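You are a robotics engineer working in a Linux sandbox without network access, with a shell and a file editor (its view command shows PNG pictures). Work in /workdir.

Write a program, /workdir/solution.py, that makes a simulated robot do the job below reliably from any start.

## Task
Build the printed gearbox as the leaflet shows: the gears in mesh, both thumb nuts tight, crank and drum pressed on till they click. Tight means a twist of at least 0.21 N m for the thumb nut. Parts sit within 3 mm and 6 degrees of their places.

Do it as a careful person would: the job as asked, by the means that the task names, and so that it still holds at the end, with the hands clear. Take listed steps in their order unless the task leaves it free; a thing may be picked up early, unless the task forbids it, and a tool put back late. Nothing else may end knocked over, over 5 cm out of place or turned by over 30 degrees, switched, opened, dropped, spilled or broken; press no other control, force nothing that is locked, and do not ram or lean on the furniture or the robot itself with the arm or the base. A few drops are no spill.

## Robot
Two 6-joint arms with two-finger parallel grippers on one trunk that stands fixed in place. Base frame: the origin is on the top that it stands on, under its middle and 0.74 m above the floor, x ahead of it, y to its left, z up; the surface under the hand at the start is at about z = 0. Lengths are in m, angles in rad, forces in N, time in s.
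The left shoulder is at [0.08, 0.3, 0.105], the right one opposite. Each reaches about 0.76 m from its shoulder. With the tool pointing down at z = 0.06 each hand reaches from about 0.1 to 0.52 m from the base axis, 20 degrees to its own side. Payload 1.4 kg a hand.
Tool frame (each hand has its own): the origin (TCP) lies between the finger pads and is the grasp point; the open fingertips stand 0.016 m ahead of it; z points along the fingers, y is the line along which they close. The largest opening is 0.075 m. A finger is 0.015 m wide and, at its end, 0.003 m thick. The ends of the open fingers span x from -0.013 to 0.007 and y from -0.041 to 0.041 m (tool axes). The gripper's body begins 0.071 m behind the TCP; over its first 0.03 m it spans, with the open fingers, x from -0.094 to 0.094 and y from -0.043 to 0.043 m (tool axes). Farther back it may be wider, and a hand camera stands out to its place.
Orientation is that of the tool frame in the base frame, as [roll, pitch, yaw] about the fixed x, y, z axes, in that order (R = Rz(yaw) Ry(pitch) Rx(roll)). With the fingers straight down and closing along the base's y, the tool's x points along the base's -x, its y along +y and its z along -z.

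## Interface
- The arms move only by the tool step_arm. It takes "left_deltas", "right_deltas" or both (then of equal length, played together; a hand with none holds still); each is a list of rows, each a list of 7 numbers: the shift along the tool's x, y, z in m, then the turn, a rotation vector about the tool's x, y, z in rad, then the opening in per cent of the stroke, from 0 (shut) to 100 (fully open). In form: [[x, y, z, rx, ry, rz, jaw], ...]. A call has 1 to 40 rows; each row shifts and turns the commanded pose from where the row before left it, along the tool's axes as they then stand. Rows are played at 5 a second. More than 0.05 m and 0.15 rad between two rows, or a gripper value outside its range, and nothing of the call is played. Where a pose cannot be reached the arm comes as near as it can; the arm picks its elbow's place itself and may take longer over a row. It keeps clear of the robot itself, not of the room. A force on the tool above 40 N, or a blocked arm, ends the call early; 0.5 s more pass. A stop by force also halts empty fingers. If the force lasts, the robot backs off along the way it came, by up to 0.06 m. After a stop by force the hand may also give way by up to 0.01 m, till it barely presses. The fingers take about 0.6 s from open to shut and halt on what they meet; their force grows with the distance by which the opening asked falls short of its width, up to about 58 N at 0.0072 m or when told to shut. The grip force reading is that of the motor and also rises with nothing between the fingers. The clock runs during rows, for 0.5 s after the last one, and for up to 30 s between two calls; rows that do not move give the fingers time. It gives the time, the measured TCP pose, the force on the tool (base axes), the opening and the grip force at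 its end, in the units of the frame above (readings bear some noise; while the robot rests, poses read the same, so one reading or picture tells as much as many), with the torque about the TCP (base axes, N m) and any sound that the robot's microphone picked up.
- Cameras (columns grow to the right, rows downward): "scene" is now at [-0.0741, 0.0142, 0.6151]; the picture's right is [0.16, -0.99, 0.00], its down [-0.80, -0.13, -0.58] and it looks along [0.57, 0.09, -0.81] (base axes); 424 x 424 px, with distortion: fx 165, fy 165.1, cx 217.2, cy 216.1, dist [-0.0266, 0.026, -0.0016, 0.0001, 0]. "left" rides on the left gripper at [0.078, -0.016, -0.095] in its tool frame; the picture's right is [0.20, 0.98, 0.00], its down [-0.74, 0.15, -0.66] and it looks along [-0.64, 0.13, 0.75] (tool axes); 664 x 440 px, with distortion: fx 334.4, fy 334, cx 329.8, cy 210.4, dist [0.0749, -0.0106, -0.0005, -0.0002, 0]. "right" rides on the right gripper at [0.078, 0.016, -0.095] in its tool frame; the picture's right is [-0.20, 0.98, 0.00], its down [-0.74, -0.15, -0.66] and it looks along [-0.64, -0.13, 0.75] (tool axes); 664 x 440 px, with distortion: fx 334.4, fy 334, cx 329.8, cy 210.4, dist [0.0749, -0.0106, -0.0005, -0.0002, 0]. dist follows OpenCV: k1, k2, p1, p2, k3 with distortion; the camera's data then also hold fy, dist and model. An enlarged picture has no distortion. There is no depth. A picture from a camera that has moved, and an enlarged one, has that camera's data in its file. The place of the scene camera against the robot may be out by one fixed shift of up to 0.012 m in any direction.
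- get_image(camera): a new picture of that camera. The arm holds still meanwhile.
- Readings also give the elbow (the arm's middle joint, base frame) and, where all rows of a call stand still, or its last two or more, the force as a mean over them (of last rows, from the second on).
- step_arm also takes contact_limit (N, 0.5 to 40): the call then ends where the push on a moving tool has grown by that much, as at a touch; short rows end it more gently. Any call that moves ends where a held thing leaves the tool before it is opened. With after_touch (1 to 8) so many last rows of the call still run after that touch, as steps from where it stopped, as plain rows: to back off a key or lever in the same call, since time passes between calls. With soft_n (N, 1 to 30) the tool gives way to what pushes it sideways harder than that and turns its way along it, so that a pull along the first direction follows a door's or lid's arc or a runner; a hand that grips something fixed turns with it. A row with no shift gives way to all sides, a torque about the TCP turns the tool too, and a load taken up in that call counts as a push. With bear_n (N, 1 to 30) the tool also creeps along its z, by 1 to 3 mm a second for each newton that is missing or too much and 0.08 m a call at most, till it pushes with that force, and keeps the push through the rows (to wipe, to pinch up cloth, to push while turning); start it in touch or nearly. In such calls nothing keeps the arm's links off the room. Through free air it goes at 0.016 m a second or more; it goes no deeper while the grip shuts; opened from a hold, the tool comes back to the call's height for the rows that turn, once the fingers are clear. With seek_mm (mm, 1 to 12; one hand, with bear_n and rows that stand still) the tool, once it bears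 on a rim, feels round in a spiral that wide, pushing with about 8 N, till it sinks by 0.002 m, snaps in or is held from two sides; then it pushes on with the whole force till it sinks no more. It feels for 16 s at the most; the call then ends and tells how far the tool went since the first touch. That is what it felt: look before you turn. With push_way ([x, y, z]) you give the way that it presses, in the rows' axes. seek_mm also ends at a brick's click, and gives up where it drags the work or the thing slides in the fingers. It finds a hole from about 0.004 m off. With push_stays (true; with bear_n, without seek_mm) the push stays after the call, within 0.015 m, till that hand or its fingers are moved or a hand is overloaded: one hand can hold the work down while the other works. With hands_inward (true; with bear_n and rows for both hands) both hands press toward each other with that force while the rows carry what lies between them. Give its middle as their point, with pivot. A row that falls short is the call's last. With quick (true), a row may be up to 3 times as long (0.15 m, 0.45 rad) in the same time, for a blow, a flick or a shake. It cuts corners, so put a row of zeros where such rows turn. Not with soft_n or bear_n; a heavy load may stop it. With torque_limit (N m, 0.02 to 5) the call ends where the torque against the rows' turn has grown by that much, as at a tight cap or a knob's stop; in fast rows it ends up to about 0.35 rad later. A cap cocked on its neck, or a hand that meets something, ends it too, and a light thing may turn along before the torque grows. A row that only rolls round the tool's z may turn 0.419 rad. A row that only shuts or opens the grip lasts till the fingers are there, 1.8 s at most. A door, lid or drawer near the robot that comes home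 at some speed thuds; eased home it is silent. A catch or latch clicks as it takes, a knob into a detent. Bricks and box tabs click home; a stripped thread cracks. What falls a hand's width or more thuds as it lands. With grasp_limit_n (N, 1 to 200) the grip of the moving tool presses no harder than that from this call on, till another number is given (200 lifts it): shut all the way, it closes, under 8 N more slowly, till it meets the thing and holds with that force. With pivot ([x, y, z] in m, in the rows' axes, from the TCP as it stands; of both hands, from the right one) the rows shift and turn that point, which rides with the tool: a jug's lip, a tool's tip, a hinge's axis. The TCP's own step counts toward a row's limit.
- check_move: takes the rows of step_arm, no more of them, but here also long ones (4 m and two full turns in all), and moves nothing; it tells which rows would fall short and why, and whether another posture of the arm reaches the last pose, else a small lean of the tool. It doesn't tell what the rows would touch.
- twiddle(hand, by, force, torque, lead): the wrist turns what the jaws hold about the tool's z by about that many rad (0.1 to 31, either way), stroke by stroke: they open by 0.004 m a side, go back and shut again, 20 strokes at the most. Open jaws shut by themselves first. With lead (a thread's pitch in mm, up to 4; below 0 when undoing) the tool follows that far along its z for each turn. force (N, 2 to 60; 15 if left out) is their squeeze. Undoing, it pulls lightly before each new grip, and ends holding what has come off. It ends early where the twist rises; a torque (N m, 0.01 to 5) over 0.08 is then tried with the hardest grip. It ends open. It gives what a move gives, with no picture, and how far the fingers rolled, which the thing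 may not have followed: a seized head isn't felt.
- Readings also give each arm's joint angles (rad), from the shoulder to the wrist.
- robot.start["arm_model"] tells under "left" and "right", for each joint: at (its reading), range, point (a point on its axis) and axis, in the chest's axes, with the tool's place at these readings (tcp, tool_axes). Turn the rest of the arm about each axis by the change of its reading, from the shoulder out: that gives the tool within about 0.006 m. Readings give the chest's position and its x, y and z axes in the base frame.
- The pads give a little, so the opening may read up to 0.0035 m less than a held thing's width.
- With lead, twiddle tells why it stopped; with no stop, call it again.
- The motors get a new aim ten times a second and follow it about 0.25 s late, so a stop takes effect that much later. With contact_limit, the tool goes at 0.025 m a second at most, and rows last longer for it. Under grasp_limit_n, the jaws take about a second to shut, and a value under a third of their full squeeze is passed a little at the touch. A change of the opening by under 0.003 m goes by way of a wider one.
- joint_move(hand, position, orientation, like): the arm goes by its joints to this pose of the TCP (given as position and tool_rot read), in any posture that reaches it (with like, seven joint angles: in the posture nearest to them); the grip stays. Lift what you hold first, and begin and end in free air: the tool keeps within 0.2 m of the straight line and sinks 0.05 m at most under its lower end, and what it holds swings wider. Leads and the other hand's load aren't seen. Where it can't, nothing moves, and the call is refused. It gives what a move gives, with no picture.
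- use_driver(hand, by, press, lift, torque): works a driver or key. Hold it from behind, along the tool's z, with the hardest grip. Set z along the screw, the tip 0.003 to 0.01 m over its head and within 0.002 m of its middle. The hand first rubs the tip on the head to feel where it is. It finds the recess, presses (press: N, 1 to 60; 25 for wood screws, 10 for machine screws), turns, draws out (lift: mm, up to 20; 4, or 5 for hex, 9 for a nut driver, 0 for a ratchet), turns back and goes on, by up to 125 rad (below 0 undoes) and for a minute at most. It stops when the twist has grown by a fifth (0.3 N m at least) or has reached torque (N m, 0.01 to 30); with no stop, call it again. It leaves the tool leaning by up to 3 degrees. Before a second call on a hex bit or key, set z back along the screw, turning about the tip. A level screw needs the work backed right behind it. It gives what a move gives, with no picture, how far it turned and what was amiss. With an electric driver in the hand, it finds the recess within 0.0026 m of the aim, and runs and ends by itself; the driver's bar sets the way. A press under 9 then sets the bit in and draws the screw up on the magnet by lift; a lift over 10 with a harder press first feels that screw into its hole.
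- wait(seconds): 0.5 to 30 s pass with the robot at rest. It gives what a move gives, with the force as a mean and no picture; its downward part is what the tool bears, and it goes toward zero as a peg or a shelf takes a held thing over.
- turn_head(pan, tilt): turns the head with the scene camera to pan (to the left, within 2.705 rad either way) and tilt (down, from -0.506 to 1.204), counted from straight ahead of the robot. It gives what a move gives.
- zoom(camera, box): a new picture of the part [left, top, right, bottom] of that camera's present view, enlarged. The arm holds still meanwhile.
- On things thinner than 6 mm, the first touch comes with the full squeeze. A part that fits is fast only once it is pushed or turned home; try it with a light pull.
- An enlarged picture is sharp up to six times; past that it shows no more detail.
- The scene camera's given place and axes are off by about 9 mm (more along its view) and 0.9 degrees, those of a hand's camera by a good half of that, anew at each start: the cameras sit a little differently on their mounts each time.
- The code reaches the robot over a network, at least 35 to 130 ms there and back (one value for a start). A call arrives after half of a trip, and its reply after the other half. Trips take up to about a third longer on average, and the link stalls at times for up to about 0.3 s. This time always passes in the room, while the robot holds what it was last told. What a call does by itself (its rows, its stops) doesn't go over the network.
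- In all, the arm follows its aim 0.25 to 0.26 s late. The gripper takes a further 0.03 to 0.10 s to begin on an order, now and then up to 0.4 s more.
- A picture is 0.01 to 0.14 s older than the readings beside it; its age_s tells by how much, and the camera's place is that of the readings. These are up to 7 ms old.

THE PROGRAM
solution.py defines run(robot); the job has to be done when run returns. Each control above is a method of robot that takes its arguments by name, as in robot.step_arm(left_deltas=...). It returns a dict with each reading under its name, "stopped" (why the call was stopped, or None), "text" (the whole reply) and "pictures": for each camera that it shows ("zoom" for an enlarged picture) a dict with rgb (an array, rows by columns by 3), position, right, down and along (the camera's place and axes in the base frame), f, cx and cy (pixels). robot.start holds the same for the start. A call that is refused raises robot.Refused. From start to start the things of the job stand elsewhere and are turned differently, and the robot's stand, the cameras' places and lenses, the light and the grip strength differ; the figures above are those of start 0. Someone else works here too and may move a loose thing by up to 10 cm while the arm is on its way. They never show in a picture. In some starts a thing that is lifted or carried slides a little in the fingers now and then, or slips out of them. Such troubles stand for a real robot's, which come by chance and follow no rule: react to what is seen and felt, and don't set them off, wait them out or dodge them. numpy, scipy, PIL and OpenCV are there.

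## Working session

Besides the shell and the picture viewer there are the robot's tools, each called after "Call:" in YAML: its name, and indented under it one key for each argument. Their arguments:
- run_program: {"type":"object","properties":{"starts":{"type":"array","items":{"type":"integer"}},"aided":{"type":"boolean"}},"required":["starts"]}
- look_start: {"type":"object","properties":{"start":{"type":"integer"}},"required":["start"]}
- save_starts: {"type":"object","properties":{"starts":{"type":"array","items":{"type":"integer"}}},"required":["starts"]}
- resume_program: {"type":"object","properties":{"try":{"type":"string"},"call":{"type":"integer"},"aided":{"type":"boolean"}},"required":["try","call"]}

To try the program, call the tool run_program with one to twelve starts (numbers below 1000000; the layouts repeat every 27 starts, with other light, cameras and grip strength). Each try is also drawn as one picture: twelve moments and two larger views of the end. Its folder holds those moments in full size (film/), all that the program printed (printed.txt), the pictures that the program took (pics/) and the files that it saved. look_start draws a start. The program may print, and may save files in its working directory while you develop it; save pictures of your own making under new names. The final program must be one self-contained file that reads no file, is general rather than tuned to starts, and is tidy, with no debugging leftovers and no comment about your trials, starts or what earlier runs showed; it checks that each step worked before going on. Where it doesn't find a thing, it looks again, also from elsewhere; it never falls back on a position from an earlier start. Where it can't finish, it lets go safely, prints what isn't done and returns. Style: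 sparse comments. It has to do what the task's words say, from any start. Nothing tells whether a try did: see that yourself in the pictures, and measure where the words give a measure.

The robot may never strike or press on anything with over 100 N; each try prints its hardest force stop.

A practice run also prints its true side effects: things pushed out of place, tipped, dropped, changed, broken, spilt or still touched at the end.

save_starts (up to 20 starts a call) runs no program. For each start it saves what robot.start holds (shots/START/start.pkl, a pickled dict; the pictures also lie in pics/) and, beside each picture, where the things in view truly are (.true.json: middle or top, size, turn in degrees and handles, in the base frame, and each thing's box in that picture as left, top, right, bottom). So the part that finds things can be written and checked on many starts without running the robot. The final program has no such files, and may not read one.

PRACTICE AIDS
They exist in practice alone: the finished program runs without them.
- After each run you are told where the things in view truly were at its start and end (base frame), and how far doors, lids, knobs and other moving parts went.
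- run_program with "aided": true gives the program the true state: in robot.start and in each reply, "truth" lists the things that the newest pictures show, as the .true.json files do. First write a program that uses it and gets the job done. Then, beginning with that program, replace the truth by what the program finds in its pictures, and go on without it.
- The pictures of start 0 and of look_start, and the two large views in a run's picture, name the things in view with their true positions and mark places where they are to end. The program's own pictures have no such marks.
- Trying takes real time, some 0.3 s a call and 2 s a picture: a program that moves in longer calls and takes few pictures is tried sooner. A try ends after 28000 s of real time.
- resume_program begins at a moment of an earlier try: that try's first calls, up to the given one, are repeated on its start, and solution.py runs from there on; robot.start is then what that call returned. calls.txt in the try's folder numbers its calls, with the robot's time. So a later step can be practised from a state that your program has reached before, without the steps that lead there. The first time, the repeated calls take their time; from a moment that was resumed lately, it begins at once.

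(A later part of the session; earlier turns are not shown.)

```bash
cd /workdir && cat src/d_arm.py src/g_motion.py
```

```text
class Trouble(Exception):
    """A step that has to be tried afresh."""


class Stopped(Trouble):
    """A move that ended before its goal."""


class Dropped(Stopped):
    """A move during which the part left the fingers."""

    def __init__(self, kind, place):
        super().__init__(f'the {kind} slipped out of the fingers')
        self.place = place


class NoWay(Trouble):
    """A move that was given up before it began."""


class Calibration:
    """A Kalman filter over what the readings leave out. For each arm: the camera's mount, six joint offsets
    and three sags. Then the scene camera's mount, and the turn and place of the gearbox base."""
    BASE = slice(36, 39)

    def __init__(self):
        arm = np.r_[[.5 * DEG] * 3, 3.5, 3.5, 4.5, np.array([2.5] * 6 + [1.3, 1.3, 1.]) * DEG]
        self.x, self.cover = np.zeros(39), np.diag(np.r_[arm, arm, [.8 * DEG] * 3, 7, 7, 10, 0, 0, 0] ** 2)

    @property
    def base(self):
        yaw, x, y = self.x[self.BASE]
        return flat(x, y, 0, yaw)

    def set_base(self, T):
        self.x[self.BASE], self.cover[self.BASE], self.cover[:, self.BASE] = (yaw_of(T), *T[:2, 3]), 0, 0
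        self.loosen_base(10, 40)

    def loosen_base(self, degrees, mm):
        self.cover[self.BASE, self.BASE] += np.diag([degrees * DEG, mm, mm]) ** 2

    def update(self, H, miss, noise):
        S = H @ self.cover @ H.T
        surprise = miss @ np.linalg.solve(S + noise, miss) / len(miss)
        gain = np.linalg.solve(S + noise * max(1, surprise / 3), H @ self.cover).T
        self.x += gain @ miss
        self.cover -= gain @ H @ self.cover
        self.cover = (self.cover + self.cover.T) / 2


class Camera:
    """A camera whose true pose is learnt from what it sees."""

    def __init__(self, robot, name, calibration, states):
        self.robot, self.name, self.calibration, self.states = robot, name, calibration, states
        self.lens = robot.start['pictures'][name]
        self.table = table_chroma(self.lens)

    @property
    def slip(self):
        return untwist(self.calibration.x[self.states[:6]])

    def zoom(self, point, span):
        """The whole picture, or span mm around a point."""
        lens, size = self.lens, np.array(self.lens['rgb'].shape[1::-1])
        corner, extent = np.zeros(2), size
        if point is not None:
            X = apply(inv(self.camera), point)
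            ray = X[:2] / max(X[2], 20)
            extent = size * np.clip(2 * span * lens['f'] / max(X[2], 20) / size[1], 1 / 6, 1)
            middle = ray * (1 + lens['dist'][0] * min(ray @ ray, 1)) * lens['f'] + (lens['cx'], lens['cy'])
            corner = np.clip(middle - extent / 2, 0, size - extent)
        return self.robot.zoom(camera=self.name, box=[float(v) for v in (*corner, *(corner + extent))])

    def twists(self):
        """How the camera moves in the room with each state of the calibration."""
        G = np.zeros((6, len(self.calibration.x)))
        G[:, self.states[:6]] = adjoint(self.camera)
        return G

    def effects(self, T, is_base):
        """How something at T seems to move, along its own axes, with each state of the calibration."""
        H = -adjoint(inv(T)) @ self.twists()
        if is_base:
            H[2, -3], H[3:5, -2:] = 1, T[:2, :2].T
        return H

    def doubt(self, T, is_base=False):
        H = self.effects(T, is_base)
        return np.sqrt(np.diag(H @ self.calibration.cover @ H.T)) / np.repeat([DEG, 1], 3)

    def learn(self, view, fit, place=None):
        """Takes in the sight of the base, or of something upright on the table near a place; gives its pose after that."""
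        is_base = place is None
        expected = self.calibration.base if is_base else flat(*place[:2], 0, yaw_of(fit.T))
        H = self.effects(expected, is_base)
        play = H[:, self.states[6:12]] * .13 * DEG
        doubt = np.array([.1 * DEG] * 3 + [.4] * 3 if is_base else [.1 * DEG, .1 * DEG, 1e3, 5, 5, .4])
        noise = fit.cover * (1 if is_base else 4) + play @ play.T + np.diag(doubt ** 2)
        self.calibration.update(H, twist(inv(expected) @ fit.T), noise)
        seen = inv(view.camera) @ fit.T
        view.camera = self.camera
        return view.camera @ seen


class Head(Camera):
    def __init__(self, robot, calibration):
        super().__init__(robot, 'scene', calibration, np.arange(30, 36))
        self.mount = camera_of(self.lens)

    @property
    def camera(self):
        return self.mount @ self.slip

    def look(self, point=None, span=0.):
        view = View(self.zoom(point, span)['pictures']['zoom'], self.table)
        self.mount, view.camera = view.camera, view.camera @ self.slip
        return view


class Arm(Camera):
    """One arm and its camera. Its poses and joint angles are the true ones, as far as they are known."""
    PLAY = np.array([.14, 0, 0, 0, .14, 0]) * DEG
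    LAG = np.array([.08, .25, .2, .4, .5, .55]) * DEG + PLAY

    def __init__(self, robot, hand, calibration):
        super().__init__(robot, hand, calibration, np.arange(15) + (0 if hand == 'left' else 15))
        self.chain = Chain(robot.start['arm_model'][hand], np.array(robot.start['chest position']) * 1e3)
        self.angles, self.slack, self.bias, self.lag = np.zeros((4, 6))
        self.held, self.width, self.adrift, self.heard = None, 0., False, ''
        self.read(robot.start)
        self.command, self.opening = self.reading, 75.
        self.mount = inv(self.reading) @ camera_of(self.lens)
        self.limbs = self.cover_limbs()

    def cover_limbs(self):
        """Balls (x, y, z, radius) around the upper arm, the forearm and the wrist in the square posture."""
        _, shoulder, elbow, pitch, hinge, roll = self.chain.points
        axis = np.array([roll[0], roll[1], hinge[2]])
        runs = [[(shoulder + 60 * UP, elbow, 6, 44)], [(elbow + 50 * UP, pitch, 7, 42)], [(pitch - 40 * UP, axis, 2, 38), (axis, axis + (76, 0, 0), 4, 40)]]
        return [np.vstack([np.c_[np.linspace(a, b, n), np.full(n, r)] for a, b, n, r in link]) for link in runs]

    def balls(self, q, gap=None):
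        """Centres and radii of balls around the arm: as it is, with its load, or else empty and open by gap."""
        M, hand = self.chain.links(q), hand_balls(min(gap or self.gap, 75), self.mount[:3, 3])
        if self.held and gap is None:
            corners = SHAPES[self.held.kind].outermost
            hand = np.vstack([hand, np.c_[apply(self.held.T, corners), np.ones(len(corners))]])
        parts = [(M[5] @ self.chain.tcp, hand), *zip(M[1:4], self.limbs)]
        return np.concatenate([apply(T, b[:, :3]) for T, b in parts], -2), np.concatenate([b[:, 3] for _, b in parts])

    def read(self, reply):
        get = lambda name: np.array(reply[f'{self.name}_{name}'])
        self.note(pose(get('position') * 1e3, Rotation.from_euler('xyz', get('tool_rot')).as_matrix()), get('joint angles')[Chain.USED])
        self.gap, self.force, self.torque = get('finger_gap') * 1e3, get('wrist_force'), get('torque')
        self.heard += ''.join(re.findall('heard: .*', reply['text']))
        return reply

    def note(self, reading, angles):
        self.reading, finer = reading, self.chain.solve(reading)
        self.turn_motors(finer if np.abs(finer - angles).max() < .05 else angles)

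    def turn_motors(self, angles):
        self.slack, self.angles = np.clip(self.slack + self.angles - angles, -self.PLAY, self.PLAY), angles

    def error(self, q):
        x = self.calibration.x[self.states[6:]]
        error = x[:6] + 0 * q
        error[..., 1:4] += x[6:9] * self.chain.levers(q)
        return error

    @property
    def q(self):
        return self.angles + self.error(self.angles) + self.slack

    @property
    def T(self):
        return self.chain.forward(self.q)

    @property
    def eye(self):
        """The camera in the tool's frame."""
        return self.mount @ self.slip

    @property
    def camera(self):
        return self.T @ self.eye

    def margin(self, q):
        return self.chain.margin(q - self.error(q))

    def rows(self, poses):
        """The rows for these poses, rounded as the robot takes them, and where they end."""
        rows, end = [], self.command
        for T in poses:
            turn, shift = np.round(twist(inv(end) @ T).reshape(2, 3) / [[1], [1e3]], 4)
            rows.append([*map(float, shift), *map(float, turn), float(min(self.opening / .75, 100))])
            end = end @ pose(shift * 1e3, rot(turn))
        return rows, end

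    def play(self, poses, **options):
        rows, self.command = self.rows(poses)
        reply = self.read(self.robot.step_arm(**{self.name + '_deltas': rows}, **options))
        stop = reply['stopped'] or 'out of reach' * ('out of reach' in reply['text'])
        if stop:
            self.command, self.adrift = self.reading, True
        if self.held and (self.gap < self.width - 4 or 'left the tool' in stop):
            drop = Dropped(self.held.kind, self.T[:3, 3] * (1, 1, 0))
            self.grip(self.width + 8)
            raise drop
        if stop:
            raise Stopped(stop)

    def follow(self, path, speed=35., spin=.11, free=True, **options):
        """Runs through the joint angles of path, gently at both ends, making up for the joints' friction."""
        path = np.vstack([self.q, path])
        path = np.vstack([np.linspace(a, b, 8, endpoint=False) for a, b in zip(path, path[1:])] + [path[-1]])
        T = self.chain.forward(path)
        turn = np.linalg.norm(rotvec(T[:-1, :3, :3].swapaxes(1, 2) @ T[1:, :3, :3]), axis=1)
        run = np.r_[0, np.cumsum(np.maximum(np.linalg.norm(np.diff(T[:, :3, 3], axis=0), axis=1) / speed, turn / spin) + 1e-9)]
        count = int(run[-1] + 2) if run[-1] < 2 else int(run[-1] + 3.3)
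        pace = np.minimum(.33 * np.minimum(np.arange(count) + 1, count - np.arange(count)), 1)
        goals = np.stack([np.interp(np.cumsum(pace) / pace.sum() * run[-1], run, q) for q in path.T], 1)
        motors, aims = goals - self.error(goals - self.error(goals)), []
        for step, motor in zip(np.diff(goals, axis=0, prepend=path[:1]), motors):
            self.lag = np.clip(self.lag + 8 * step, -self.LAG, self.LAG)
            aims.append(np.clip(motor + self.lag + self.bias, self.chain.limits[:, 0] + .004, self.chain.limits[:, 1] - .004))
        poses = self.bridged(list(self.chain.forward(np.array(aims + aims[-1:] * (speed < 20)))))
        for motor in motors[:-2]:
            self.turn_motors(motor)
        for k in range(0, len(poses), 40):
            self.play(poses[k:k + 40], **options)
        DEV.setdefault('moves', []).append((self.name, path[0], path[-1], self.q, aims[-1] - self.angles, self.lag, self.bias, free, speed, self.gap))  #DEV
        if free:
            self.bias = np.clip(self.bias + .5 * (path[-1] - self.q), -3 * DEG, 3 * DEG)

    def bridged(self, poses):
        """Fills in rows wherever one would be too long."""
        filled = []
        for A, B in zip([self.command, *poses], poses):
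            step = twist(inv(A) @ B)
            filled += list(between(A, B, int(max(np.linalg.norm(step[:3]) / .148, np.linalg.norm(step[3:]) / 49)) + 2)[1:])
        return filled

    def line(self, *poses, **options):
        """Straight moves through the poses."""
        way = [between(A, B, int(np.linalg.norm(twist(inv(A) @ B) * np.repeat([200, 1], 3)) / 12) + 2)[1:] for A, B in zip([self.T, *poses], poses)]
        path = self.chain.solve(np.concatenate(way))
        if self.margin(path).min() < -.02:
            raise Trouble('the arm does not reach there')
        self.follow(path, **options)

    def settle(self, T, point=(0, 0, 0), tolerance=.8, tries=4):
        """Nudges the tool till one of its points is over where it would be at T."""
        for _ in range(tries):
            miss = apply(T, point) - apply(self.T, point)
            if np.hypot(*miss[:2]) < tolerance and abs(miss[2]) < 2.5:
                break
            self.line(T, speed=15)

    def regain(self):
        """Tells the arm its pose outright after the robot has shifted the commanded one by itself."""
        if self.adrift:
            angles = np.insert(self.angles, 2, 0.)
            self.read(self.robot.joint_move(hand=self.name, position=list(map(float, self.command[:3, 3] / 1e3)), like=list(map(float, angles)),
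                                            orientation=list(map(float, Rotation.from_matrix(self.command[:3, :3]).as_euler('xyz')))))
            self.adrift = False

    def grip(self, opening):
        self.opening, self.held = opening, None
        with suppress(Stopped):
            self.play([self.command])
        self.width = self.gap

    def look(self, point=None, span=0.):
        view = View(self.zoom(point, span)['pictures']['zoom'], self.table)
        self.note(view.camera @ inv(self.mount), self.angles)
        view.camera = self.camera
        doubt = np.sqrt(np.diag(self.calibration.cover)[self.states[3:5]].max())
        view.hide(fingers(self.gap) + [PALM], self.T, view.f / 115 * (.3 + doubt))
        return view

    def twists(self):
        points, axes = self.chain.lines(self.q)
        joints = np.c_[axes, np.cross(points, axes)].T
        G = super().twists()
        G[:, self.states[6:]] = np.c_[joints, joints[:, 1:4] * self.chain.levers(self.angles)]
        return G

    def find_fingers(self, view):
        """Fixes the camera's mount by the outline of the open fingers."""
        blind, view.blind = view.blind, 0 * view.blind
        view.hide([PALM], self.T, 25)
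        shape = Shape([(v, 'black', False) for v in fingers(self.gap)])
        fit = max((Fit(view, shape, self.T, (.5, .5, .5, 4, 4, 4), reach) for reach in (24, 12)), key=lambda f: f.count)
        view.blind = blind
        if fit.share < .5:
            return False
        H = np.zeros((6, len(self.calibration.x)))
        H[:, self.states[:6]] = -adjoint(self.eye)
        self.calibration.update(H, twist(inv(self.T) @ fit.T), fit.cover + np.diag([.5 * DEG] * 3 + [.7, .4, 1.2]) ** 2)
        view.camera = self.camera
        return True


# How a part is gripped: its width there, the height of the fingertips above its bottom, the offset along its x, and the yaws.
Hold = namedtuple('Hold', 'width height x yaws', defaults=(0., np.arange(0, 360, 12)))
HOLDS = {'long spacer': Hold(16, 8), 'short spacer': Hold(16, 2), 'pillar': Hold(16, 17), 'input pinion': Hold(16, 26),
         'output gear': Hold(16, 12.5), 'double gear': Hold(28.3, 12.5, 0, np.arange(9, 360, 36)), 'thumb nut': Hold(28, 4.5),
         'winding drum': Hold(40, 1.5), 'crank': Hold(22, 2, 0, [0, 150, 165, 180, 195, 210]), 'cover': Hold(56, 1.5, 0, [0, 180])}
# Holds of a steeply tilted hand, which serve only to bring a part out of a tight place.
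STEEP_HOLDS = {'crank': Hold(14, 19, 27.7), 'winding drum': Hold(40, 10), 'double gear': Hold(28.3, 12.5, 0, np.arange(9, 360, 12))}
STEEP = 28 * DEG
# Holds on a part that has fallen; their height is that of the middle of the pads.
RESCUE_HOLDS = {'pillar': [Hold(16, 25), Hold(16, 17)], 'long spacer': [Hold(16, 14)], 'short spacer': [Hold(16, 9.5)],
                'winding drum': [Hold(40, 11)], 'thumb nut': [Hold(28, 11)], 'input pinion': [Hold(16, 37), Hold(16, 22)],
                'output gear': [Hold(54, 9), Hold(16, 21)], 'double gear': [Hold(54, 9), Hold(28.3, 21)],
                'crank': [Hold(14, 24, 27.7), Hold(22, 10)]}
# From how many degrees a part that is let go falls upright.
RIGHTS_ITSELF = {'pillar': 13, 'input pinion': 20, 'long spacer': 20, 'thumb nut': 28, 'crank': 28, 'short spacer': 36,
                 'winding drum': 45, 'output gear': 54, 'double gear': 54}
YAWS = np.arange(0, 360, 12) * DEG
TILTS = np.array([0, 8, -10, 16, -20, 24, -32, 32, 37, -38, 42, -44, 48]) * DEG
PAD = np.array([1., 0., 9.])
SALUTE, TUCK = np.array([[0, -35, 85, 62, 90, 0], [0, -15, 100, 80, 90, 0]]) * DEG
HIGH = 74.


class Part:
    """astray: it does not stand upright on the table."""

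    def __init__(self, kind, T, spot=None, astray=False):
        self.kind, self.T, self.spot, self.astray = kind, T, spot, astray

    @property
    def middle(self):
        return middle_of(self.kind, self.T)

    @property
    def needs_rescue(self):
        return self.astray and self.kind in RESCUE_HOLDS

    def holds(self, tilt):
        return RESCUE_HOLDS[self.kind] if self.needs_rescue else [hold_of(self.kind, tilt)]


def hold_of(kind, tilt):
    return (STEEP_HOLDS if abs(tilt) > STEEP else HOLDS).get(kind, HOLDS[kind])


def grasps(kind, tilt):
    """Poses of the tool in the part's frame."""
    hold = hold_of(kind, tilt)
    R = tool_down(np.array(hold.yaws)[:, None] * DEG, tilt)
    return pose((hold.x, 0, hold.height + overhang(tilt)) - R @ PAD, R)


def overhang(tilt):
    """How far the fingertips reach below the middle of the pads."""
    return 7 * np.cos(tilt) + 6 * abs(np.sin(tilt))


def rescue_grasps(part, hold, tilt):
    """Poses of the tool that close square to the axis of a fallen part, and how far each is from pointing along it."""
    shape, axis, R = SHAPES[part.kind], part.T[:3, 2], tool_down(YAWS[:, None], tilt)
    R = R[np.abs(R[:, :, 1] @ axis) < .3]
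    R = rot(unit(np.cross(axis, R[:, :, 1])) * np.arcsin(R[:, :, 1] @ axis)[:, None]) @ R
    along = -R[:, :, 2] @ axis
    side = np.where((along < 0) & (part.kind in TUBES), -1, 1)
    points = apply(part.T, (hold.x, 0, shape.middle[2])) + np.outer(side * (hold.height - shape.middle[2]), axis)
    floor = apply(part.T, shape.vertices)[:, 2].min() + 1.5 + overhang(tilt) + np.abs(R[:, 2, 1]) * (hold.width / 2 + 9)
    points[:, 2] = np.maximum(points[:, 2], floor)
    return pose(points - R @ PAD, R), np.arccos(np.clip(side * along, -1, 1))


class Mover:
    """Knows where things are, and moves one arm at a time among them."""

    def __init__(self, robot):
        self.robot, self.calibration = robot, Calibration()
        self.head = Head(robot, self.calibration)
        self.arms = [Arm(robot, hand, self.calibration) for hand in ('left', 'right')]
        self.room, self.loose, self.built, self.shunned = None, [], [], []

    @property
    def base(self):
        return self.calibration.base

    def obstacles(self, arm, without=None):
        other = self.arms[arm is self.arms[0]]
        centres, radii = other.balls(SALUTE * (0, 1, 1, 1, 1, 1), 75)
        blocks = [block(pose(c), 0, 0, r + 5, c[2] + r, c[2] - r) for c, r in zip(centres, radii - 8) if r > 12]
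        blocks += [block(flat(*other.chain.foot), 0, 0, 57, 125), *BODY, *self.room.walls, *blocks_of('base', self.base)]
        for part in self.built:
            blocks += blocks_of(part.kind, self.base @ part.T) * (part is not without)
        for part in self.loose:
            blocks += blocks_of(part.kind, part.T, 2) * (part is not without)
        return blocks

    @staticmethod
    def leeway(arm, q, blocks, gap=None):
        centres, radii = arm.balls(q, gap)
        hand = len(radii) - sum(map(len, arm.limbs))
        turret = clearance([block(flat(*arm.chain.foot), 0, 0, 58, 125)], centres[..., :hand, :], radii[:hand])
        return np.min([clearance(blocks, centres, radii), turret, (centres[..., 2] - radii)[..., radii > 1.5].min(-1) - 7], 0)

    def costs(self, arm, ways, blocks, gap):
        """How awkward each way (a few poses of the tool) is; infinite where it cannot be gone."""
        q = arm.chain.solve(ways)
        margin, cost = arm.margin(q).min(1), np.full(len(q), np.inf)
        ok = margin > .025
        if ok.any():
            leeway = np.maximum(self.leeway(arm, q[ok], blocks, gap).min(1), -5)
            cost[ok] = np.where(leeway > -4.5, 8 * np.exp(-leeway / 3) + np.exp(-leeway / 15), np.inf)
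            cost[ok] += 3 * np.exp(-margin[ok] / .06) + .08 * q[ok, 0, 5] ** 2 + 2 * (q[ok, 0, 4] - np.pi / 2) ** 2
        return cost + self.aversion(arm, ways[:, 0])

    def aversion(self, arm, poses):
        """A cost for being near a pose from which something has failed."""
        apart = [np.linalg.norm((poses - T)[:, :3] * (1, 1, 1, 1 / 80), axis=(1, 2)) for culprit, T in self.shunned if culprit is arm]
        return sum(4 * np.exp(-(a / .35) ** 2) for a in apart)

    def persist(self, attempt, *arguments, patience=80):
        """Repeats an attempt till it gives something other than False."""
        reason = 'it cannot be brought there'
        while patience > 0:
            try:
                if attempt(*arguments) is not False:
                    return
                patience -= 8
            except (Trouble, self.robot.Refused, ValueError, cv2.error) as trouble:
                reason, patience = trouble, patience - (2 if isinstance(trouble, NoWay) else 6)
                log('TROUBLE', repr(trouble), '' if isinstance(trouble, Trouble) else traceback.format_exc())  #DEV
        raise Trouble(reason)

    @contextmanager
    def trying(self, arm, T):
        try:
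            yield
        except Trouble:
            self.shunned.append((arm, T))
            raise

    @staticmethod
    def in_view(arm, poses, points):
        """Which points the hand's camera has before it, clear of the fingers, from each pose."""
        cameras = poses @ arm.eye
        X = (points - cameras[..., None, :3, 3]) @ cameras[..., :3, :3]
        return (np.abs(X[..., 0]) < .9 * X[..., 2]) & (X[..., 1] > -.58 * X[..., 2]) & (X[..., 1] < .25 * X[..., 2]) & (X[..., 2] < 420)

    def view_of_base(self, arm, poses):
        return self.in_view(arm, poses, apply(self.base, box(np.linspace(-125, 125, 7), (-45, 0, 45), [12]))).mean(-1)

    @staticmethod
    def lowest(arm, q):
        centres, radii = arm.balls(q)
        return (centres[..., 2] - radii).min(-1)

    def rise(self, arm, q, blocks):
        """Joint angles from q up to where the hand passes over everything on the table."""
        T, lack = arm.chain.forward(q), HIGH - self.lowest(arm, q)
        if lack < 1:
            return q[None]
        out, best = np.r_[unit(T[:2, 3] - arm.chain.foot), 0], (-np.inf, q[None])
        for tilt, back in ((0, 0), (8, 0), (16, 0), (0, 30), (8, 30), (25, 10), (16, 50), (-10, 0), (0, -30), (-15, -30)):
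            top = pose(T[:3, 3] + lack * UP - back * out, rot(np.cross(out, UP) * tilt * DEG) @ T[:3, :3])
            if arm.margin(arm.chain.solve(top)) > 0:
                path = arm.chain.solve(between(T, shifted(top, UP * (HIGH - self.lowest(arm, arm.chain.solve(top)))), 6))
                if arm.margin(path[1:]).min() > .02:
                    leeway = self.leeway(arm, path, blocks)
                    if leeway.min() > min(leeway[0] - .5, 12):
                        return path
                    best = max(best, (leeway[1:].min(), path), key=lambda b: b[0])
        return best[1]

    def travel(self, arm, goal, then=()):
        """Takes the hand over everything to a pose or to joint angles, if it can go on from there to the
        poses in then. The other arm makes way first."""
        other = self.arms[arm is self.arms[0]]
        if goal is not SALUTE and np.abs(other.q - SALUTE).max() > .25:
            self.travel(other, SALUTE)
        arm.regain()
        blocks = self.obstacles(arm)
        up, down = (self.rise(arm, q, blocks) for q in (arm.q, arm.chain.solve(goal) if goal.ndim == 2 else goal))
        a, b = up[-1], down[-1]
        tucked = [np.r_[q[0], TUCK[1:5], q[5]] for q in (a, b)]
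        routes, arrival = [], [*down[::-1][1:], *map(arm.chain.solve, then)]
        for stops in ([], self.rise(arm, (a + b) / 2, blocks)[-1:], tucked[:1], tucked[1:], tucked, [TUCK], [tucked[0], TUCK, tucked[1]]):
            stops = [a, *stops, b]
            path = np.vstack([np.linspace(p, q, 14) for p, q in zip(stops, stops[1:])])
            leeway = np.minimum(self.leeway(arm, path, blocks), 2 * (self.lowest(arm, path) - min(HIGH, *self.lowest(arm, path[[0, -1]])) + 15))
            if leeway.min() > min(leeway[0] - 2, -3):
                routes.append((max(min(leeway[0] - 2, leeway[-1] - 2, 15) - leeway.min(), 0), stops, path[::len(path) // 20 + 1]))
        for lack, stops, samples in sorted(routes, key=lambda route: route[0]):
            barred = self.barred(arm, [*up[1:], *samples, b, *arrival])
            if not barred:
                log('  travel', arm.name, 'stops', len(stops), 'lack', float(lack))  #DEV
                return arm.follow(np.vstack([up[1:-1], stops, down[::-1][1:]]))
            if barred <= len(arrival) + 1:
                break
        raise NoWay('there is no free way')

    def barred(self, arm, path):
        """How many of the last joint angles of a path the robot's own body keeps the arm from."""
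        rows = arm.rows(arm.chain.forward(np.array([q - arm.error(q) for q in path[-40:]])))[0]
        try:
            text = self.robot.check_move(**{arm.name + '_deltas': rows})['text']
        except self.robot.Refused as refusal:
            log('  check refused', refusal)  #DEV
            return 0
        if 'every row' not in text: log('  check', len(rows), text[:200])  #DEV
        first = re.search(r'row (\d+): the arm would meet', text)
        return len(rows) + 1 - int(first[1]) if first else 0
```

```bash
cd /workdir && cat src/e_find.py src/h_stock.py
```

```text
COLOUR = {kind: COLOURS[shape.colours[0]] for kind, shape in SHAPES.items()}
SILHOUETTES = {**SHAPES, 'base': solid('grey', [slab(125, 45, 12)])}
# The turn after which a part looks the same again; 0 for a round one.
PERIOD = {'base': 360, 'cover': 180, 'crank': 360, 'thumb nut': 20, 'input pinion': 36, 'output gear': 18, 'double gear': 36}
TURNS = {'base': np.arange(0, 180, 6), 'cover': np.arange(0, 180, 5), 'crank': np.arange(0, 360, 20)}
# These look the same from either end.
TUBES = ('pillar', 'long spacer', 'short spacer', 'winding drum')


def resting(kind, R):
    """The part turned by R with its lowest point on the table and its middle over the origin."""
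    shape = SHAPES[kind]
    return pose(-(R @ shape.middle) * (1, 1, 0) - UP * (shape.vertices @ R[2]).min(), R)


def right_way_up(kind, T, up):
    """The pose, with a tube's top taken to be the end that points along up."""
    return T @ pose(2 * SHAPES[kind].middle, rot((0, np.pi, 0))) if kind in TUBES and T[:3, 2] @ up < 0 else T


def glimpse(view, kind, guesses, radius):
    """The best silhouette within radius mm of any of the guessed poses: its score and its pose."""
    shape, best = SILHOUETTES[kind], (0., guesses[0])
    for T in guesses:
        middle = apply(T, shape.middle)
        depth = apply(inv(view.camera), middle)[2]
        if depth < shape.radius * .5 + 50:
            continue
        scores, pixels = match(view, shape, T, COLOUR[kind], radius * view.f / depth)
        at = np.unravel_index(scores.argmax(), scores.shape)
        if scores[at] > best[0]:
            best = scores[at], shifted(T, view.ground(pixels[at], middle[2]) - middle)
    return best


def glimpses(view, kind, allowed):
    """Scores and poses of all that looks like an upright part of this kind, wherever allowed(points) holds."""
    shape, yaws = SILHOUETTES[kind], np.array(TURNS.get(kind, [0])) * DEG
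    rows, columns = np.nonzero(((view.colour(COLOUR[kind]) > .6) & (view.blind == 0))[::2, ::2])
    points = view.ground(2. * np.c_[columns, rows], shape.middle[2])
    points = points[allowed(points)]
    step = max(40, shape.radius * .7)
    cells, counts = np.unique(np.round(points[:, :2] / step), axis=0, return_counts=True)
    found = []
    for (x, y), count in zip(cells * step, counts):
        if count * 4 < .25 * (min(shape.radius, 60) * view.scale((x, y, 0))) ** 2:
            continue
        score, T = glimpse(view, kind, flat(x, y, 0, yaws) @ resting(kind, np.eye(3)), step * .7)
        if score > .2:
            score, T = glimpse(view, kind, [T], 6)
        if score > .3 and allowed(apply(T, shape.middle)[None])[0]:
            found.append((score, T))
    return found


def middle_of(kind, T):
    return apply(T, SHAPES[kind].middle)


def distinct(sights):
    """Of sights (score, kind, pose, ...) at one place, the best."""
    kept = []
    for sight in sorted(sights, key=lambda s: -s[0]):
        room = lambda s: min(np.ptp(SHAPES[s[1]].vertices[:, 1]) / 2, 28)
        if all(np.hypot(*(middle_of(*sight[1:3]) - middle_of(*s[1:3]))[:2]) > room(sight) + room(s) for s in kept):
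            kept.append(sight)
    return kept


def locate(view, kind, T, sigma, reach, shifts=()):
    """The best fit within reach (mm) of T, tried at several turns of a toothed part. If it is poor, it is begun
    again with each of the shifts, also without regard to colour."""
    spins = {'double gear': 6, 'input pinion': 3, 'output gear': 3, 'thumb nut': 2}.get(kind, 1) if sigma[2] > 5 else 1
    reach = max(6., reach * view.scale(middle_of(kind, T)))
    guesses = [T] + [T @ flat(0, 0, 0, k / spins * PERIOD[kind] * DEG) for k in range(1, spins)]
    fit, T = max(((Fit(view, SHAPES[kind], guess, sigma, reach), guess) for guess in guesses),
                 key=lambda pair: pair[0].count * (1.05 if pair[1] is T else 1))
    rivals = [Fit(view, shapes[kind], shifted(T, d), sigma, reach) for shapes in (SHAPES, PLAIN) * int(fit.share < .7) for d in shifts]
    return max([fit, *rivals], key=lambda fit: fit.count)


def fit_plate(view, shape, guess, sigma):
    """The fit of a long flat thing, which easily takes one of its edges for another: it is begun from many places."""
    scale = min(view.scale(guess[:3, 3]), view.f / 170)
    reach = float(np.clip(2 * max(sigma[3:]) * scale, 7, 70))
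    starts = [guess @ flat(u, 0) for u in ((0, 14, -14, 28, -28) if reach > 20 else (0,))]
    fit = max((Fit(view, shape, guess, sigma, reach, start) for start in starts), key=lambda fit: fit.count)
    for step in (3.5, 7, 3.5)[:3 if reach > 20 else 1]:
        rivals = [Fit(view, shape, guess, sigma, 1.4 * step, fit.T @ pose(shift)) for shift in np.vstack([np.eye(3), -np.eye(3)]) * step]
        fit = max([fit, *rivals], key=lambda fit: fit.count)
    return fit


def upright(T, z=None):
    return flat(*T[:2, 3], T[2, 3] if z is None else z, yaw_of(T))


def label_score(view, T):
    """How well the base's two labels show their colours where T puts them."""
    seen = []
    for corners, colour in LABELS:
        P = view.pixel(apply(T, np.linspace(corners[[0, 3]].mean(0), corners[1:3].mean(0), 12)[1:-1]))
        seen += list(sample(view.colour(colour), P[None])[0][view.usable(P)])
    return np.mean(seen) if len(seen) > 4 else np.nan


def find_base(view, allowed):
    """The fit of the base in a view from afar, or None."""
    for _, _, T in distinct([(score, 'base', T) for score, T in glimpses(view, 'base', allowed) if score > .35]):
        for turn in (0, np.pi):
            fit = locate(view, 'base', T @ flat(0, 0, 0, turn), (1.2, 1.2, 4, 10, 10, 10), 12)
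            if fit.share > .6 and fit.support > .3 and label_score(view, fit.T) > .4:
                return fit


def find_parts(view, kinds, allowed):
    """Sights (quality, kind, pose) of upright parts."""
    sights = []
    for kind in kinds:
        for score, _, T in distinct([(score, kind, T) for score, T in glimpses(view, kind, allowed) if score > .45]):
            fit = locate(view, kind, T, (1, 1, 10, 5, 5, 2), 8 if kind == 'cover' else 5)
            sights.append((score * fit.share, kind, upright(fit.T, 0)))
    return [sight for sight in sights if sight[0] > .25]


def patches(view, kind, point):
    """Patches of a part's colour, as far away as point: how unlike the part each is in size, and the point under it."""
    mask = ((view.colour(COLOUR[kind]) > .5) & (view.blind == 0)).astype(np.uint8)
    for operation, mm in ((cv2.MORPH_OPEN, 2), (cv2.MORPH_CLOSE, 5)):
        mask = cv2.morphologyEx(mask, operation, cv2.getStructuringElement(cv2.MORPH_ELLIPSE, (int(mm * view.scale(point)) | 1,) * 2))
    _, _, stats, centres = cv2.connectedComponentsWithStats(mask)
    points = view.ground(centres[1:], point[2])
    unlike = [abs(np.log(area / (1.2 * SHAPES[kind].radius * view.scale(X)) ** 2)) for area, X in zip(stats[1:, 4], points)]
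    return [patch for patch in zip(unlike, points) if patch[0] < 1.7]


def orientations(kind):
    """Rotations that sample all the ways in which a part may lie."""
    step, spins = (30, np.arange(0, 360, 30)) if kind == 'crank' else (15, [0])
    return Rotation.from_euler('ZYZ', [(yaw, lean, spin) for lean in range(0, 91 if kind in TUBES else 181, step) for spin in spins
                                       for yaw in np.linspace(0, 360, int(360 * np.sin(lean * DEG) / step) + 1, endpoint=False)], degrees=True).as_matrix()


def any_pose(views, kind, point):
    """How surely, and in which pose, two views show a part that lies anyhow near a point."""
    middle, R, found = SHAPES[kind].middle, orientations(kind), []
    seen = [[glimpse(view, kind, [T], 12) for view in views] for T in pose(point - R @ middle, R)]
    for k, ((_, A), (_, B)) in enumerate(sorted(seen, key=lambda pair: -pair[0][0] - pair[1][0])[:12]):
        order = -1 if k % 2 else 1
        (one, other), (A, B) = views[::order], (A, B)[::order]
        first = locate(one, kind, A, (10, 10, 15, 6, 6, 6), 4)
        second = locate(other, kind, shifted(first.T, apply(B, middle) - apply(first.T, middle)), (2, 2, 10, 6, 6, 6), 4)
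        apart = np.linalg.norm((first.T - second.T)[:3, 2]) + np.linalg.norm(apply(first.T, middle) - apply(second.T, middle)) / 150
        found.append(((first.share + second.share) / 2 - apart, (first, second)[::order]))
    quality, fits = max(found, key=lambda f: f[0])
    for k in (0, 1): snap(f'any{k}_{kind}', views[k], fits[k])  #DEV
    log('  any', kind, quality, [round(float(f.share), 2) for f in fits], pz(fits[1].T), 'rivals', [(round(float(q), 2), int(lean_of(f[1].T) / DEG)) for q, f in found], truth(kind, middle_of(kind, fits[1].T)))  #DEV
    return quality, fits[1].T


# The leaflet's order: the part, its pin or post, and the height of its seat (for a nut, where its thread takes).
Step = namedtuple('Step', 'kind spot height')
STEPS = [Step(*step) for step in (
    ('long spacer', 'D', 12), ('short spacer', 'C', 12), ('input pinion', 'A', 12), ('double gear', 'B', 12),
    ('double gear', 'C', 23), ('short spacer', 'B', 34), ('output gear', 'D', 34), *[('pillar', post, 12) for post in POSTS],
    ('cover', 'posts', 46), ('thumb nut', 'threaded 1', 61), ('thumb nut', 'threaded 2', 61), ('crank', 'A', 58), ('winding drum', 'D', 58))]
TILES = [(300, 130), (60, 130), (540, 130), (300, -190), (300, 450), (60, -190), (60, 450), (540, -190), (540, 450)]


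def shade(kind):
    """A rough solid of a part that only hides what lies behind it."""
    if kind == 'cover':
        return SHAPES[kind].solids
    return [(rod(r + .7, 0, top + .5, x=x, n=14), COLOUR[kind], None) for x, r, top in COLUMNS[kind]]


class Surveyor(Mover):
    """Finds the base and the loose parts."""

    def __init__(self, robot):
        super().__init__(robot)
        self.stale, self.accident, self.barren = False, None, []

    def scan(self):
        views = [self.head.look()] + [self.head.look((*tile, 0), 215) for tile in TILES]
        for arm in self.arms:
            centres, radii = arm.balls(arm.q, 75)
            for view in views:
                view.hide_balls(centres, radii * .9 + 3)
        return views

    def spot_base(self, views):
        for view in views[1:]:
            fit = find_base(view, self.room.allowed)
            if fit:
                self.calibration.set_base(fit.T)
                self.head.learn(view, fit)
                log('base from afar', pz(self.base), truth('base'))  #DEV
                return
        raise Trouble('the base is not to be seen')

    def begin(self):
        for arm in self.arms:
            if self.room:
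                self.travel(arm, SALUTE)
            else:
                arm.follow([TUCK, SALUTE])
        views = self.scan()
        self.room = Room(views)
        self.spot_base(views)
        sights = 0
        for arm, outlook in product(self.arms[::-1], ((175, 0, 0), (125, -50, .9), (115, 50, -.9))):
            with suppress(Trouble):
                self.persist(self.overlook, arm, *outlook, patience=18)
                sights += 1
        if sights < 2:
            raise Trouble('the base is not to be seen from near by')
        for view in views:
            view.camera = self.head.camera
        self.room = Room(views)
        self.take_stock(views[1:])
        self.stale = False
        self.search()

    def survey(self):
        """Looks the whole table over afresh."""
        for arm in self.arms:
            self.travel(arm, SALUTE)
        views = self.scan()
        if self.calibration.cover[-1, -1] > 25:
            self.spot_base(views)
        before, self.loose = self.loose, [part for part in self.loose if not any(view.usable(view.pixel(part.middle)) for view in views)]
        self.accident = self.base[:3, 3] if self.accident is None else self.accident
        self.take_stock(views[1:], before)
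        self.stale = False
        self.search()

    def missing(self):
        kinds = [step.kind for step in STEPS]
        for part in self.built + self.loose + [arm.held for arm in self.arms if arm.held]:
            kinds.remove(part.kind)
        return kinds

    def beside_base(self, points):
        return self.room.allowed(points) & (np.abs(apply(inv(self.base), points)[:, :2]) > (125, 45)).any(1)

    def take_stock(self, views, before=()):
        """Notes the upright parts in the views. After an accident, whatever is new is inspected from near by."""
        known, leads = [(2, part.kind, part.T) for part in self.loose], []
        for quality, kind, T in distinct(known + [s for view in views for s in find_parts(view, sorted(set(self.missing())), self.beside_base)])[len(known):]:
            part = Part(kind, T)
            same = [old for old in before if old.kind == kind and np.hypot(*(old.middle - part.middle)[:2]) < 12]
            if kind in self.missing() and (same or self.accident is None or kind == 'cover'):
                self.loose.append(same[0] if same else part)
                log('  stock', kind, quality, pz(T), truth(kind, middle_of(kind, T))) if not same else 0  #DEV
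            else:
                leads.append((-quality, kind, part.middle))
        if self.accident is not None:
            for kind in sorted(set(self.missing()) - {'cover'}):
                leads += [(unlike, kind, point) for view in views for unlike, point in self.strays(view, kind, view.ground(view.centre, 15))]
            odds = lambda lead: lead[0] + np.linalg.norm(lead[2] - self.accident) / 200 + self.fruitless(*lead[1:])
            tried = []
            for _, kind, point in sorted(leads, key=odds):
                fresh = all(np.linalg.norm(point - other) > 22 for other in tried + [part.middle for part in self.loose if part.kind == kind])
                if kind in self.missing() and fresh and len(tried) < 4 and self.fruitless(kind, point) < 3:
                    tried.append(point)
                    with suppress(Trouble):
                        self.inspect(kind, point)

    def fruitless(self, kind, point):
        return sum(other == kind and np.linalg.norm(point - place) < 22 for other, place in self.barren)

    def sifted(self, view, kind, without=None):
        """The view without the known things that have this part's colour."""
        view, colour = copy(view), COLOUR[kind]
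        view.blind, view.maps = view.blind.copy(), dict(view.maps)
        things = [(part.kind, T @ part.T) for parts, T in ((self.loose, np.eye(4)), (self.built, self.base)) for part in parts if part is not without]
        for other, T in things:
            if COLOUR[other] == colour or {COLOUR[other], colour} == {'yellow', 'brass'}:
                view.hide(SHAPES[other].hulls, T, 2.5 * view.scale(T[:3, 3]))
        scale = view.scale(self.base[:3, 3])
        view.hide([corners for corners, hue in LABELS if hue == colour], self.base, 2 * scale)
        if colour == 'white':
            # On the grey plates, only what is brighter than they are counts as white.
            plates = np.zeros_like(view.blind)
            for other, T in [('base', self.base)] + [thing for thing in things if thing[0] == 'cover']:
                view.paint(plates, SHAPES[other].hulls, T)
            grey = plates * view.colour('white')
            blur = lambda a: cv2.blur(a, (int(70 * scale) | 1,) * 2)
            brighter = ramp(view.level - blur(grey * view.level) / (blur(grey) + 1e-4), .08, .18)
            view.maps['white'] = view.colour('white') * np.where(cv2.distanceTransform(1 - plates, cv2.DIST_L2, 3) < 4 * scale, brighter, 1)
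        return view

    def strays(self, view, kind, point):
        """Patches of a part's colour that nothing known accounts for."""
        found = patches(self.sifted(view, kind), kind, point)
        return [(unlike, X) for unlike, X in found if self.room.allowed(X[None])[0] and clearance(BODY, X[None], 0) > -20]

    def vantage(self, arm, point, rays):
        """The cost and the pose of a steep, clear view of a point, from another side than along rays."""
        R = np.concatenate([tool_down(YAWS[:, None], tilt) for tilt in (-.5, -.25, 0, .25, .5)] * 3)
        distance, ray = np.repeat([165, 210, 270], len(R) // 3), R @ arm.eye[:3, :3] @ unit(np.array([0, -.25, 1]))
        poses, blocks = pose(point - ray * distance[:, None] - R @ arm.eye[:3, 3], R), self.obstacles(arm)
        cost = self.costs(arm, shifted(poses, UP * np.array([0, -18])[:, None, None]).swapaxes(0, 1), blocks, 75) + distance / 150 + 3 * (1 + ray[:, 2])
        cost += 2. * (clearance(blocks, point - ray[:, None] * np.arange(25, 80, 10)[:, None], 6) < 0)
        cost += sum(5 * np.exp(-(np.linalg.norm(ray - other, axis=1) / .45) ** 2) for other in rays)
        return cost.min(), poses[cost.argmin()]

    def inspect(self, kind, point):
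        """Looks from two sides at what lies near a point, and takes it into stock if it is such a part."""
        log('INSPECT', kind, point, truth(kind, point))  #DEV
        self.barren.append((kind, point))
        arm, views, rays = min(self.arms, key=lambda arm: self.vantage(arm, point, [])[0]), [], []
        weight, pull = .02 * np.eye(3), .02 * point
        for _ in range(2):
            cost, T = self.vantage(arm, point, rays)
            if cost == np.inf:
                raise NoWay(f'the {kind} is out of sight')
            self.shunned.append((arm, T))
            arm.opening = 75
            self.travel(arm, T)
            view = arm.look(point, SHAPES[kind].radius + 45)
            found = self.strays(view, kind, point)
            snap('wide_' + kind, self.sifted(view, kind))  #DEV
            log('  patches', [(round(float(u), 1), X - point) for u, X in found])  #DEV
            if not found:
                raise Trouble(f'there is no {kind}')
            rays.append(unit(min(found, key=lambda patch: patch[0] + np.linalg.norm(patch[1] - point) / 20)[1] - view.camera[:3, 3]))
            across = np.eye(3) - np.outer(rays[-1], rays[-1])
            weight, pull = weight + across, pull + across @ view.camera[:3, 3]
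            point = np.linalg.solve(weight, pull)
            views.append(self.sifted(arm.look(point, SHAPES[kind].radius + 20), kind))
        if DEV.get('collect'): keep('inspect', (kind, point, [(v.rgb, v.f, v.centre, v.camera, v.blind, arm.table, v.maps.get('white')) for v in views], [t for t in DEV['truth'] if t['name'] == kind]))  #DEV
        quality, T = any_pose(views, kind, point)
        if quality > .35 and all(np.linalg.norm(middle_of(kind, T) - part.middle) > 15 for part in self.loose):
            T = right_way_up(kind, T, UP)
            astray = lean_of(T) > 7 * DEG or T[2, 3] > 6
            self.loose.append(Part(kind, T if astray else upright(T), astray=astray))
            self.barren.pop()

    def search(self):
        """Looks with the hands' cameras for what is missing, first where the scene camera does not see."""
        cells, seen = self.room.cells()
        need = np.where(seen, 1., 8.)
        if self.accident is not None:
            need *= 1 + 20 * np.exp(-np.linalg.norm(cells - self.accident, axis=1) / 80)
        for _ in range(10 if self.accident is None else 6):
            if not self.missing():
                return
            log('search for', self.missing())  #DEV
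            choices = []
            for arm in self.arms:
                poses = np.array([pose((*arm.chain.foot, 115) + rot(UP * bearing) @ (radius, 0, 0), tool_down(bearing + yaw, tilt))
                                  for bearing in np.arange(-135, 181, 22.5) * DEG for radius in (130, 200, 280, 350) for yaw in (-1.5, 0, 1.5) for tilt in (0, .3)])
                poses = poses[self.costs(arm, poses[:, None], self.obstacles(arm), None) < 1.5]
                choices += [(covered @ need, arm, T, covered) for T, covered in zip(poses, self.in_view(arm, poses, cells))]
            _, arm, T, covered = max(choices, key=lambda choice: choice[0])
            need[covered] *= .1
            with suppress(Trouble):
                self.travel(arm, T)
                view = arm.look()
                view.hide_balls(*[a[-19:-6] for a in arm.balls(arm.q)])
                snap('search', view)  #DEV
                self.take_stock([view])

    def overlook(self, arm, height, along, roll):
        """Takes the hand to where its camera has the base before it; gives the base's pose as seen from there."""
        offsets = box(np.arange(-240, 241, 40), np.arange(-275, 276, 55), [0])
        places = apply(self.base, offsets[np.argsort(np.linalg.norm(offsets, axis=1))] + (along, 0, height))
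        poses = pose(places[:, None], np.concatenate([tool_down(YAWS[:, None], tilt) for tilt in (0, .25, .5)])).reshape(-1, 4, 4)
        poses = poses[arm.margin(arm.chain.solve(poses)) > .12][:1200]
        if not len(poses):
            raise NoWay('the base is out of reach')
        q = arm.chain.solve(poses)
        cost = np.exp((min(height - 100, 50) - self.leeway(arm, q, self.obstacles(arm))) / 10) * .3 - 2 * self.view_of_base(arm, poses)
        cost += (q[:, 5] - roll) ** 2 + 1.5 * (1 + poses[:, 2, 2]) + np.linalg.norm(poses[:, :3, 3] - apply(self.base, (along, 0, height)), axis=1) / 150
        cost += 4. * ~self.in_view(arm, poses, apply(self.base, [(along, 0, 40)]))[:, 0]
        T = poses[(cost + self.aversion(arm, poses)).argmin()]
        with self.trying(arm, T):
            self.travel(arm, T)
            view = arm.look()
            if height > 150:
                arm.find_fingers(view)
            return self.sight_base(arm, view)

    def sight_base(self, arm, view):
        """The base's pose as this view shows it."""
        shape = Shape(SHAPES['base'].solids + [(apply(part.T, v), *rest) for part in self.built for v, *rest in shade(part.kind)], BASE_LINES)
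        for part in self.loose:
            view.hide([v for v, *_ in shade(part.kind)], part.T, 4)
        if arm.held:
            view.hide(SHAPES[arm.held.kind].hulls, arm.T @ arm.held.T, 4)
        self.calibration.loosen_base(.05, .15)
        for attempt in range(2):
            sigma = 1.5 * arm.doubt(self.base, True) + (.3, .3, .3, 1, 1, 1)
            fit = fit_plate(view, shape, self.base, sigma)
            log('  base', arm.name, 'sigma', sigma, 'share', fit.share, 'support', fit.support, 'n', int(fit.count), 'miss', twist(inv(self.base) @ fit.T) / np.repeat([DEG, 1], 3))  #DEV
            snap('base', view, fit)  #DEV
            if fit.share > .45 and fit.support > .25 and fit.count > 50:
                return arm.learn(view, fit)
            self.calibration.loosen_base(3, 10)
        self.stale = True
        raise Trouble('the base is not where it was')

    def sight_part(self, arm, part):
        """Finds a loose part from close by; tells how far from its known place it was."""
        kind, before = part.kind, part.T
        for guess in [before] + [None] * (not part.astray):
            if guess is None:
                others = [(2, other.kind, other.T) for other in self.loose if other is not part]
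                sights = distinct(others + find_parts(arm.look(), [kind], self.beside_base))[len(others):]
                if not sights:
                    break
                guess = sights[0][2]
            view = arm.look(middle_of(kind, guess), SHAPES[kind].radius + 28)
            if kind == 'cover':
                fit = fit_plate(view, SHAPES[kind], guess, (1.2, 1.2, 5, 15, 15, 3))
                score = fit.support * 1.4
            else:
                view = self.sifted(view, kind, part) if part.astray else view
                score, T = glimpse(view, kind, spun(guess, middle_of(kind, guess), np.array([-12, 0, 12] if kind in TURNS else [0]) * DEG), 22)
                fit = locate(view, kind, T, (3, 3, 10, 5, 5, 5) if part.astray else (1.2, 1.2, 10, 5, 5, 2.5), 4, [0])
            snap(kind, view, fit)  #DEV
            log('  sight', kind, 'score', float(score), 'share', fit.share, 'moved', fit.T[:3, 3] - part.T[:3, 3], pz(fit.T), truth(kind, middle_of(kind, fit.T)))  #DEV
            if score > .35 and fit.share > (.4 if score > .7 or part.astray else .55) and (part.astray or lean_of(fit.T) < 10 * DEG):
                place = (before if np.linalg.norm((fit.T - before)[:3, 3]) < 25 else fit.T)[:3, 3]
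                part.T = fit.T if part.astray else upright(arm.learn(view, fit, place))
                return np.linalg.norm(part.middle - middle_of(kind, before))
        self.mislay(part, self.loose)
        raise Trouble(f'the {kind} is not where it was')

    def mislay(self, part, parts):
        parts.remove(part)
        self.stale, self.accident = True, part.middle if parts is self.loose else apply(self.base, part.middle)
```

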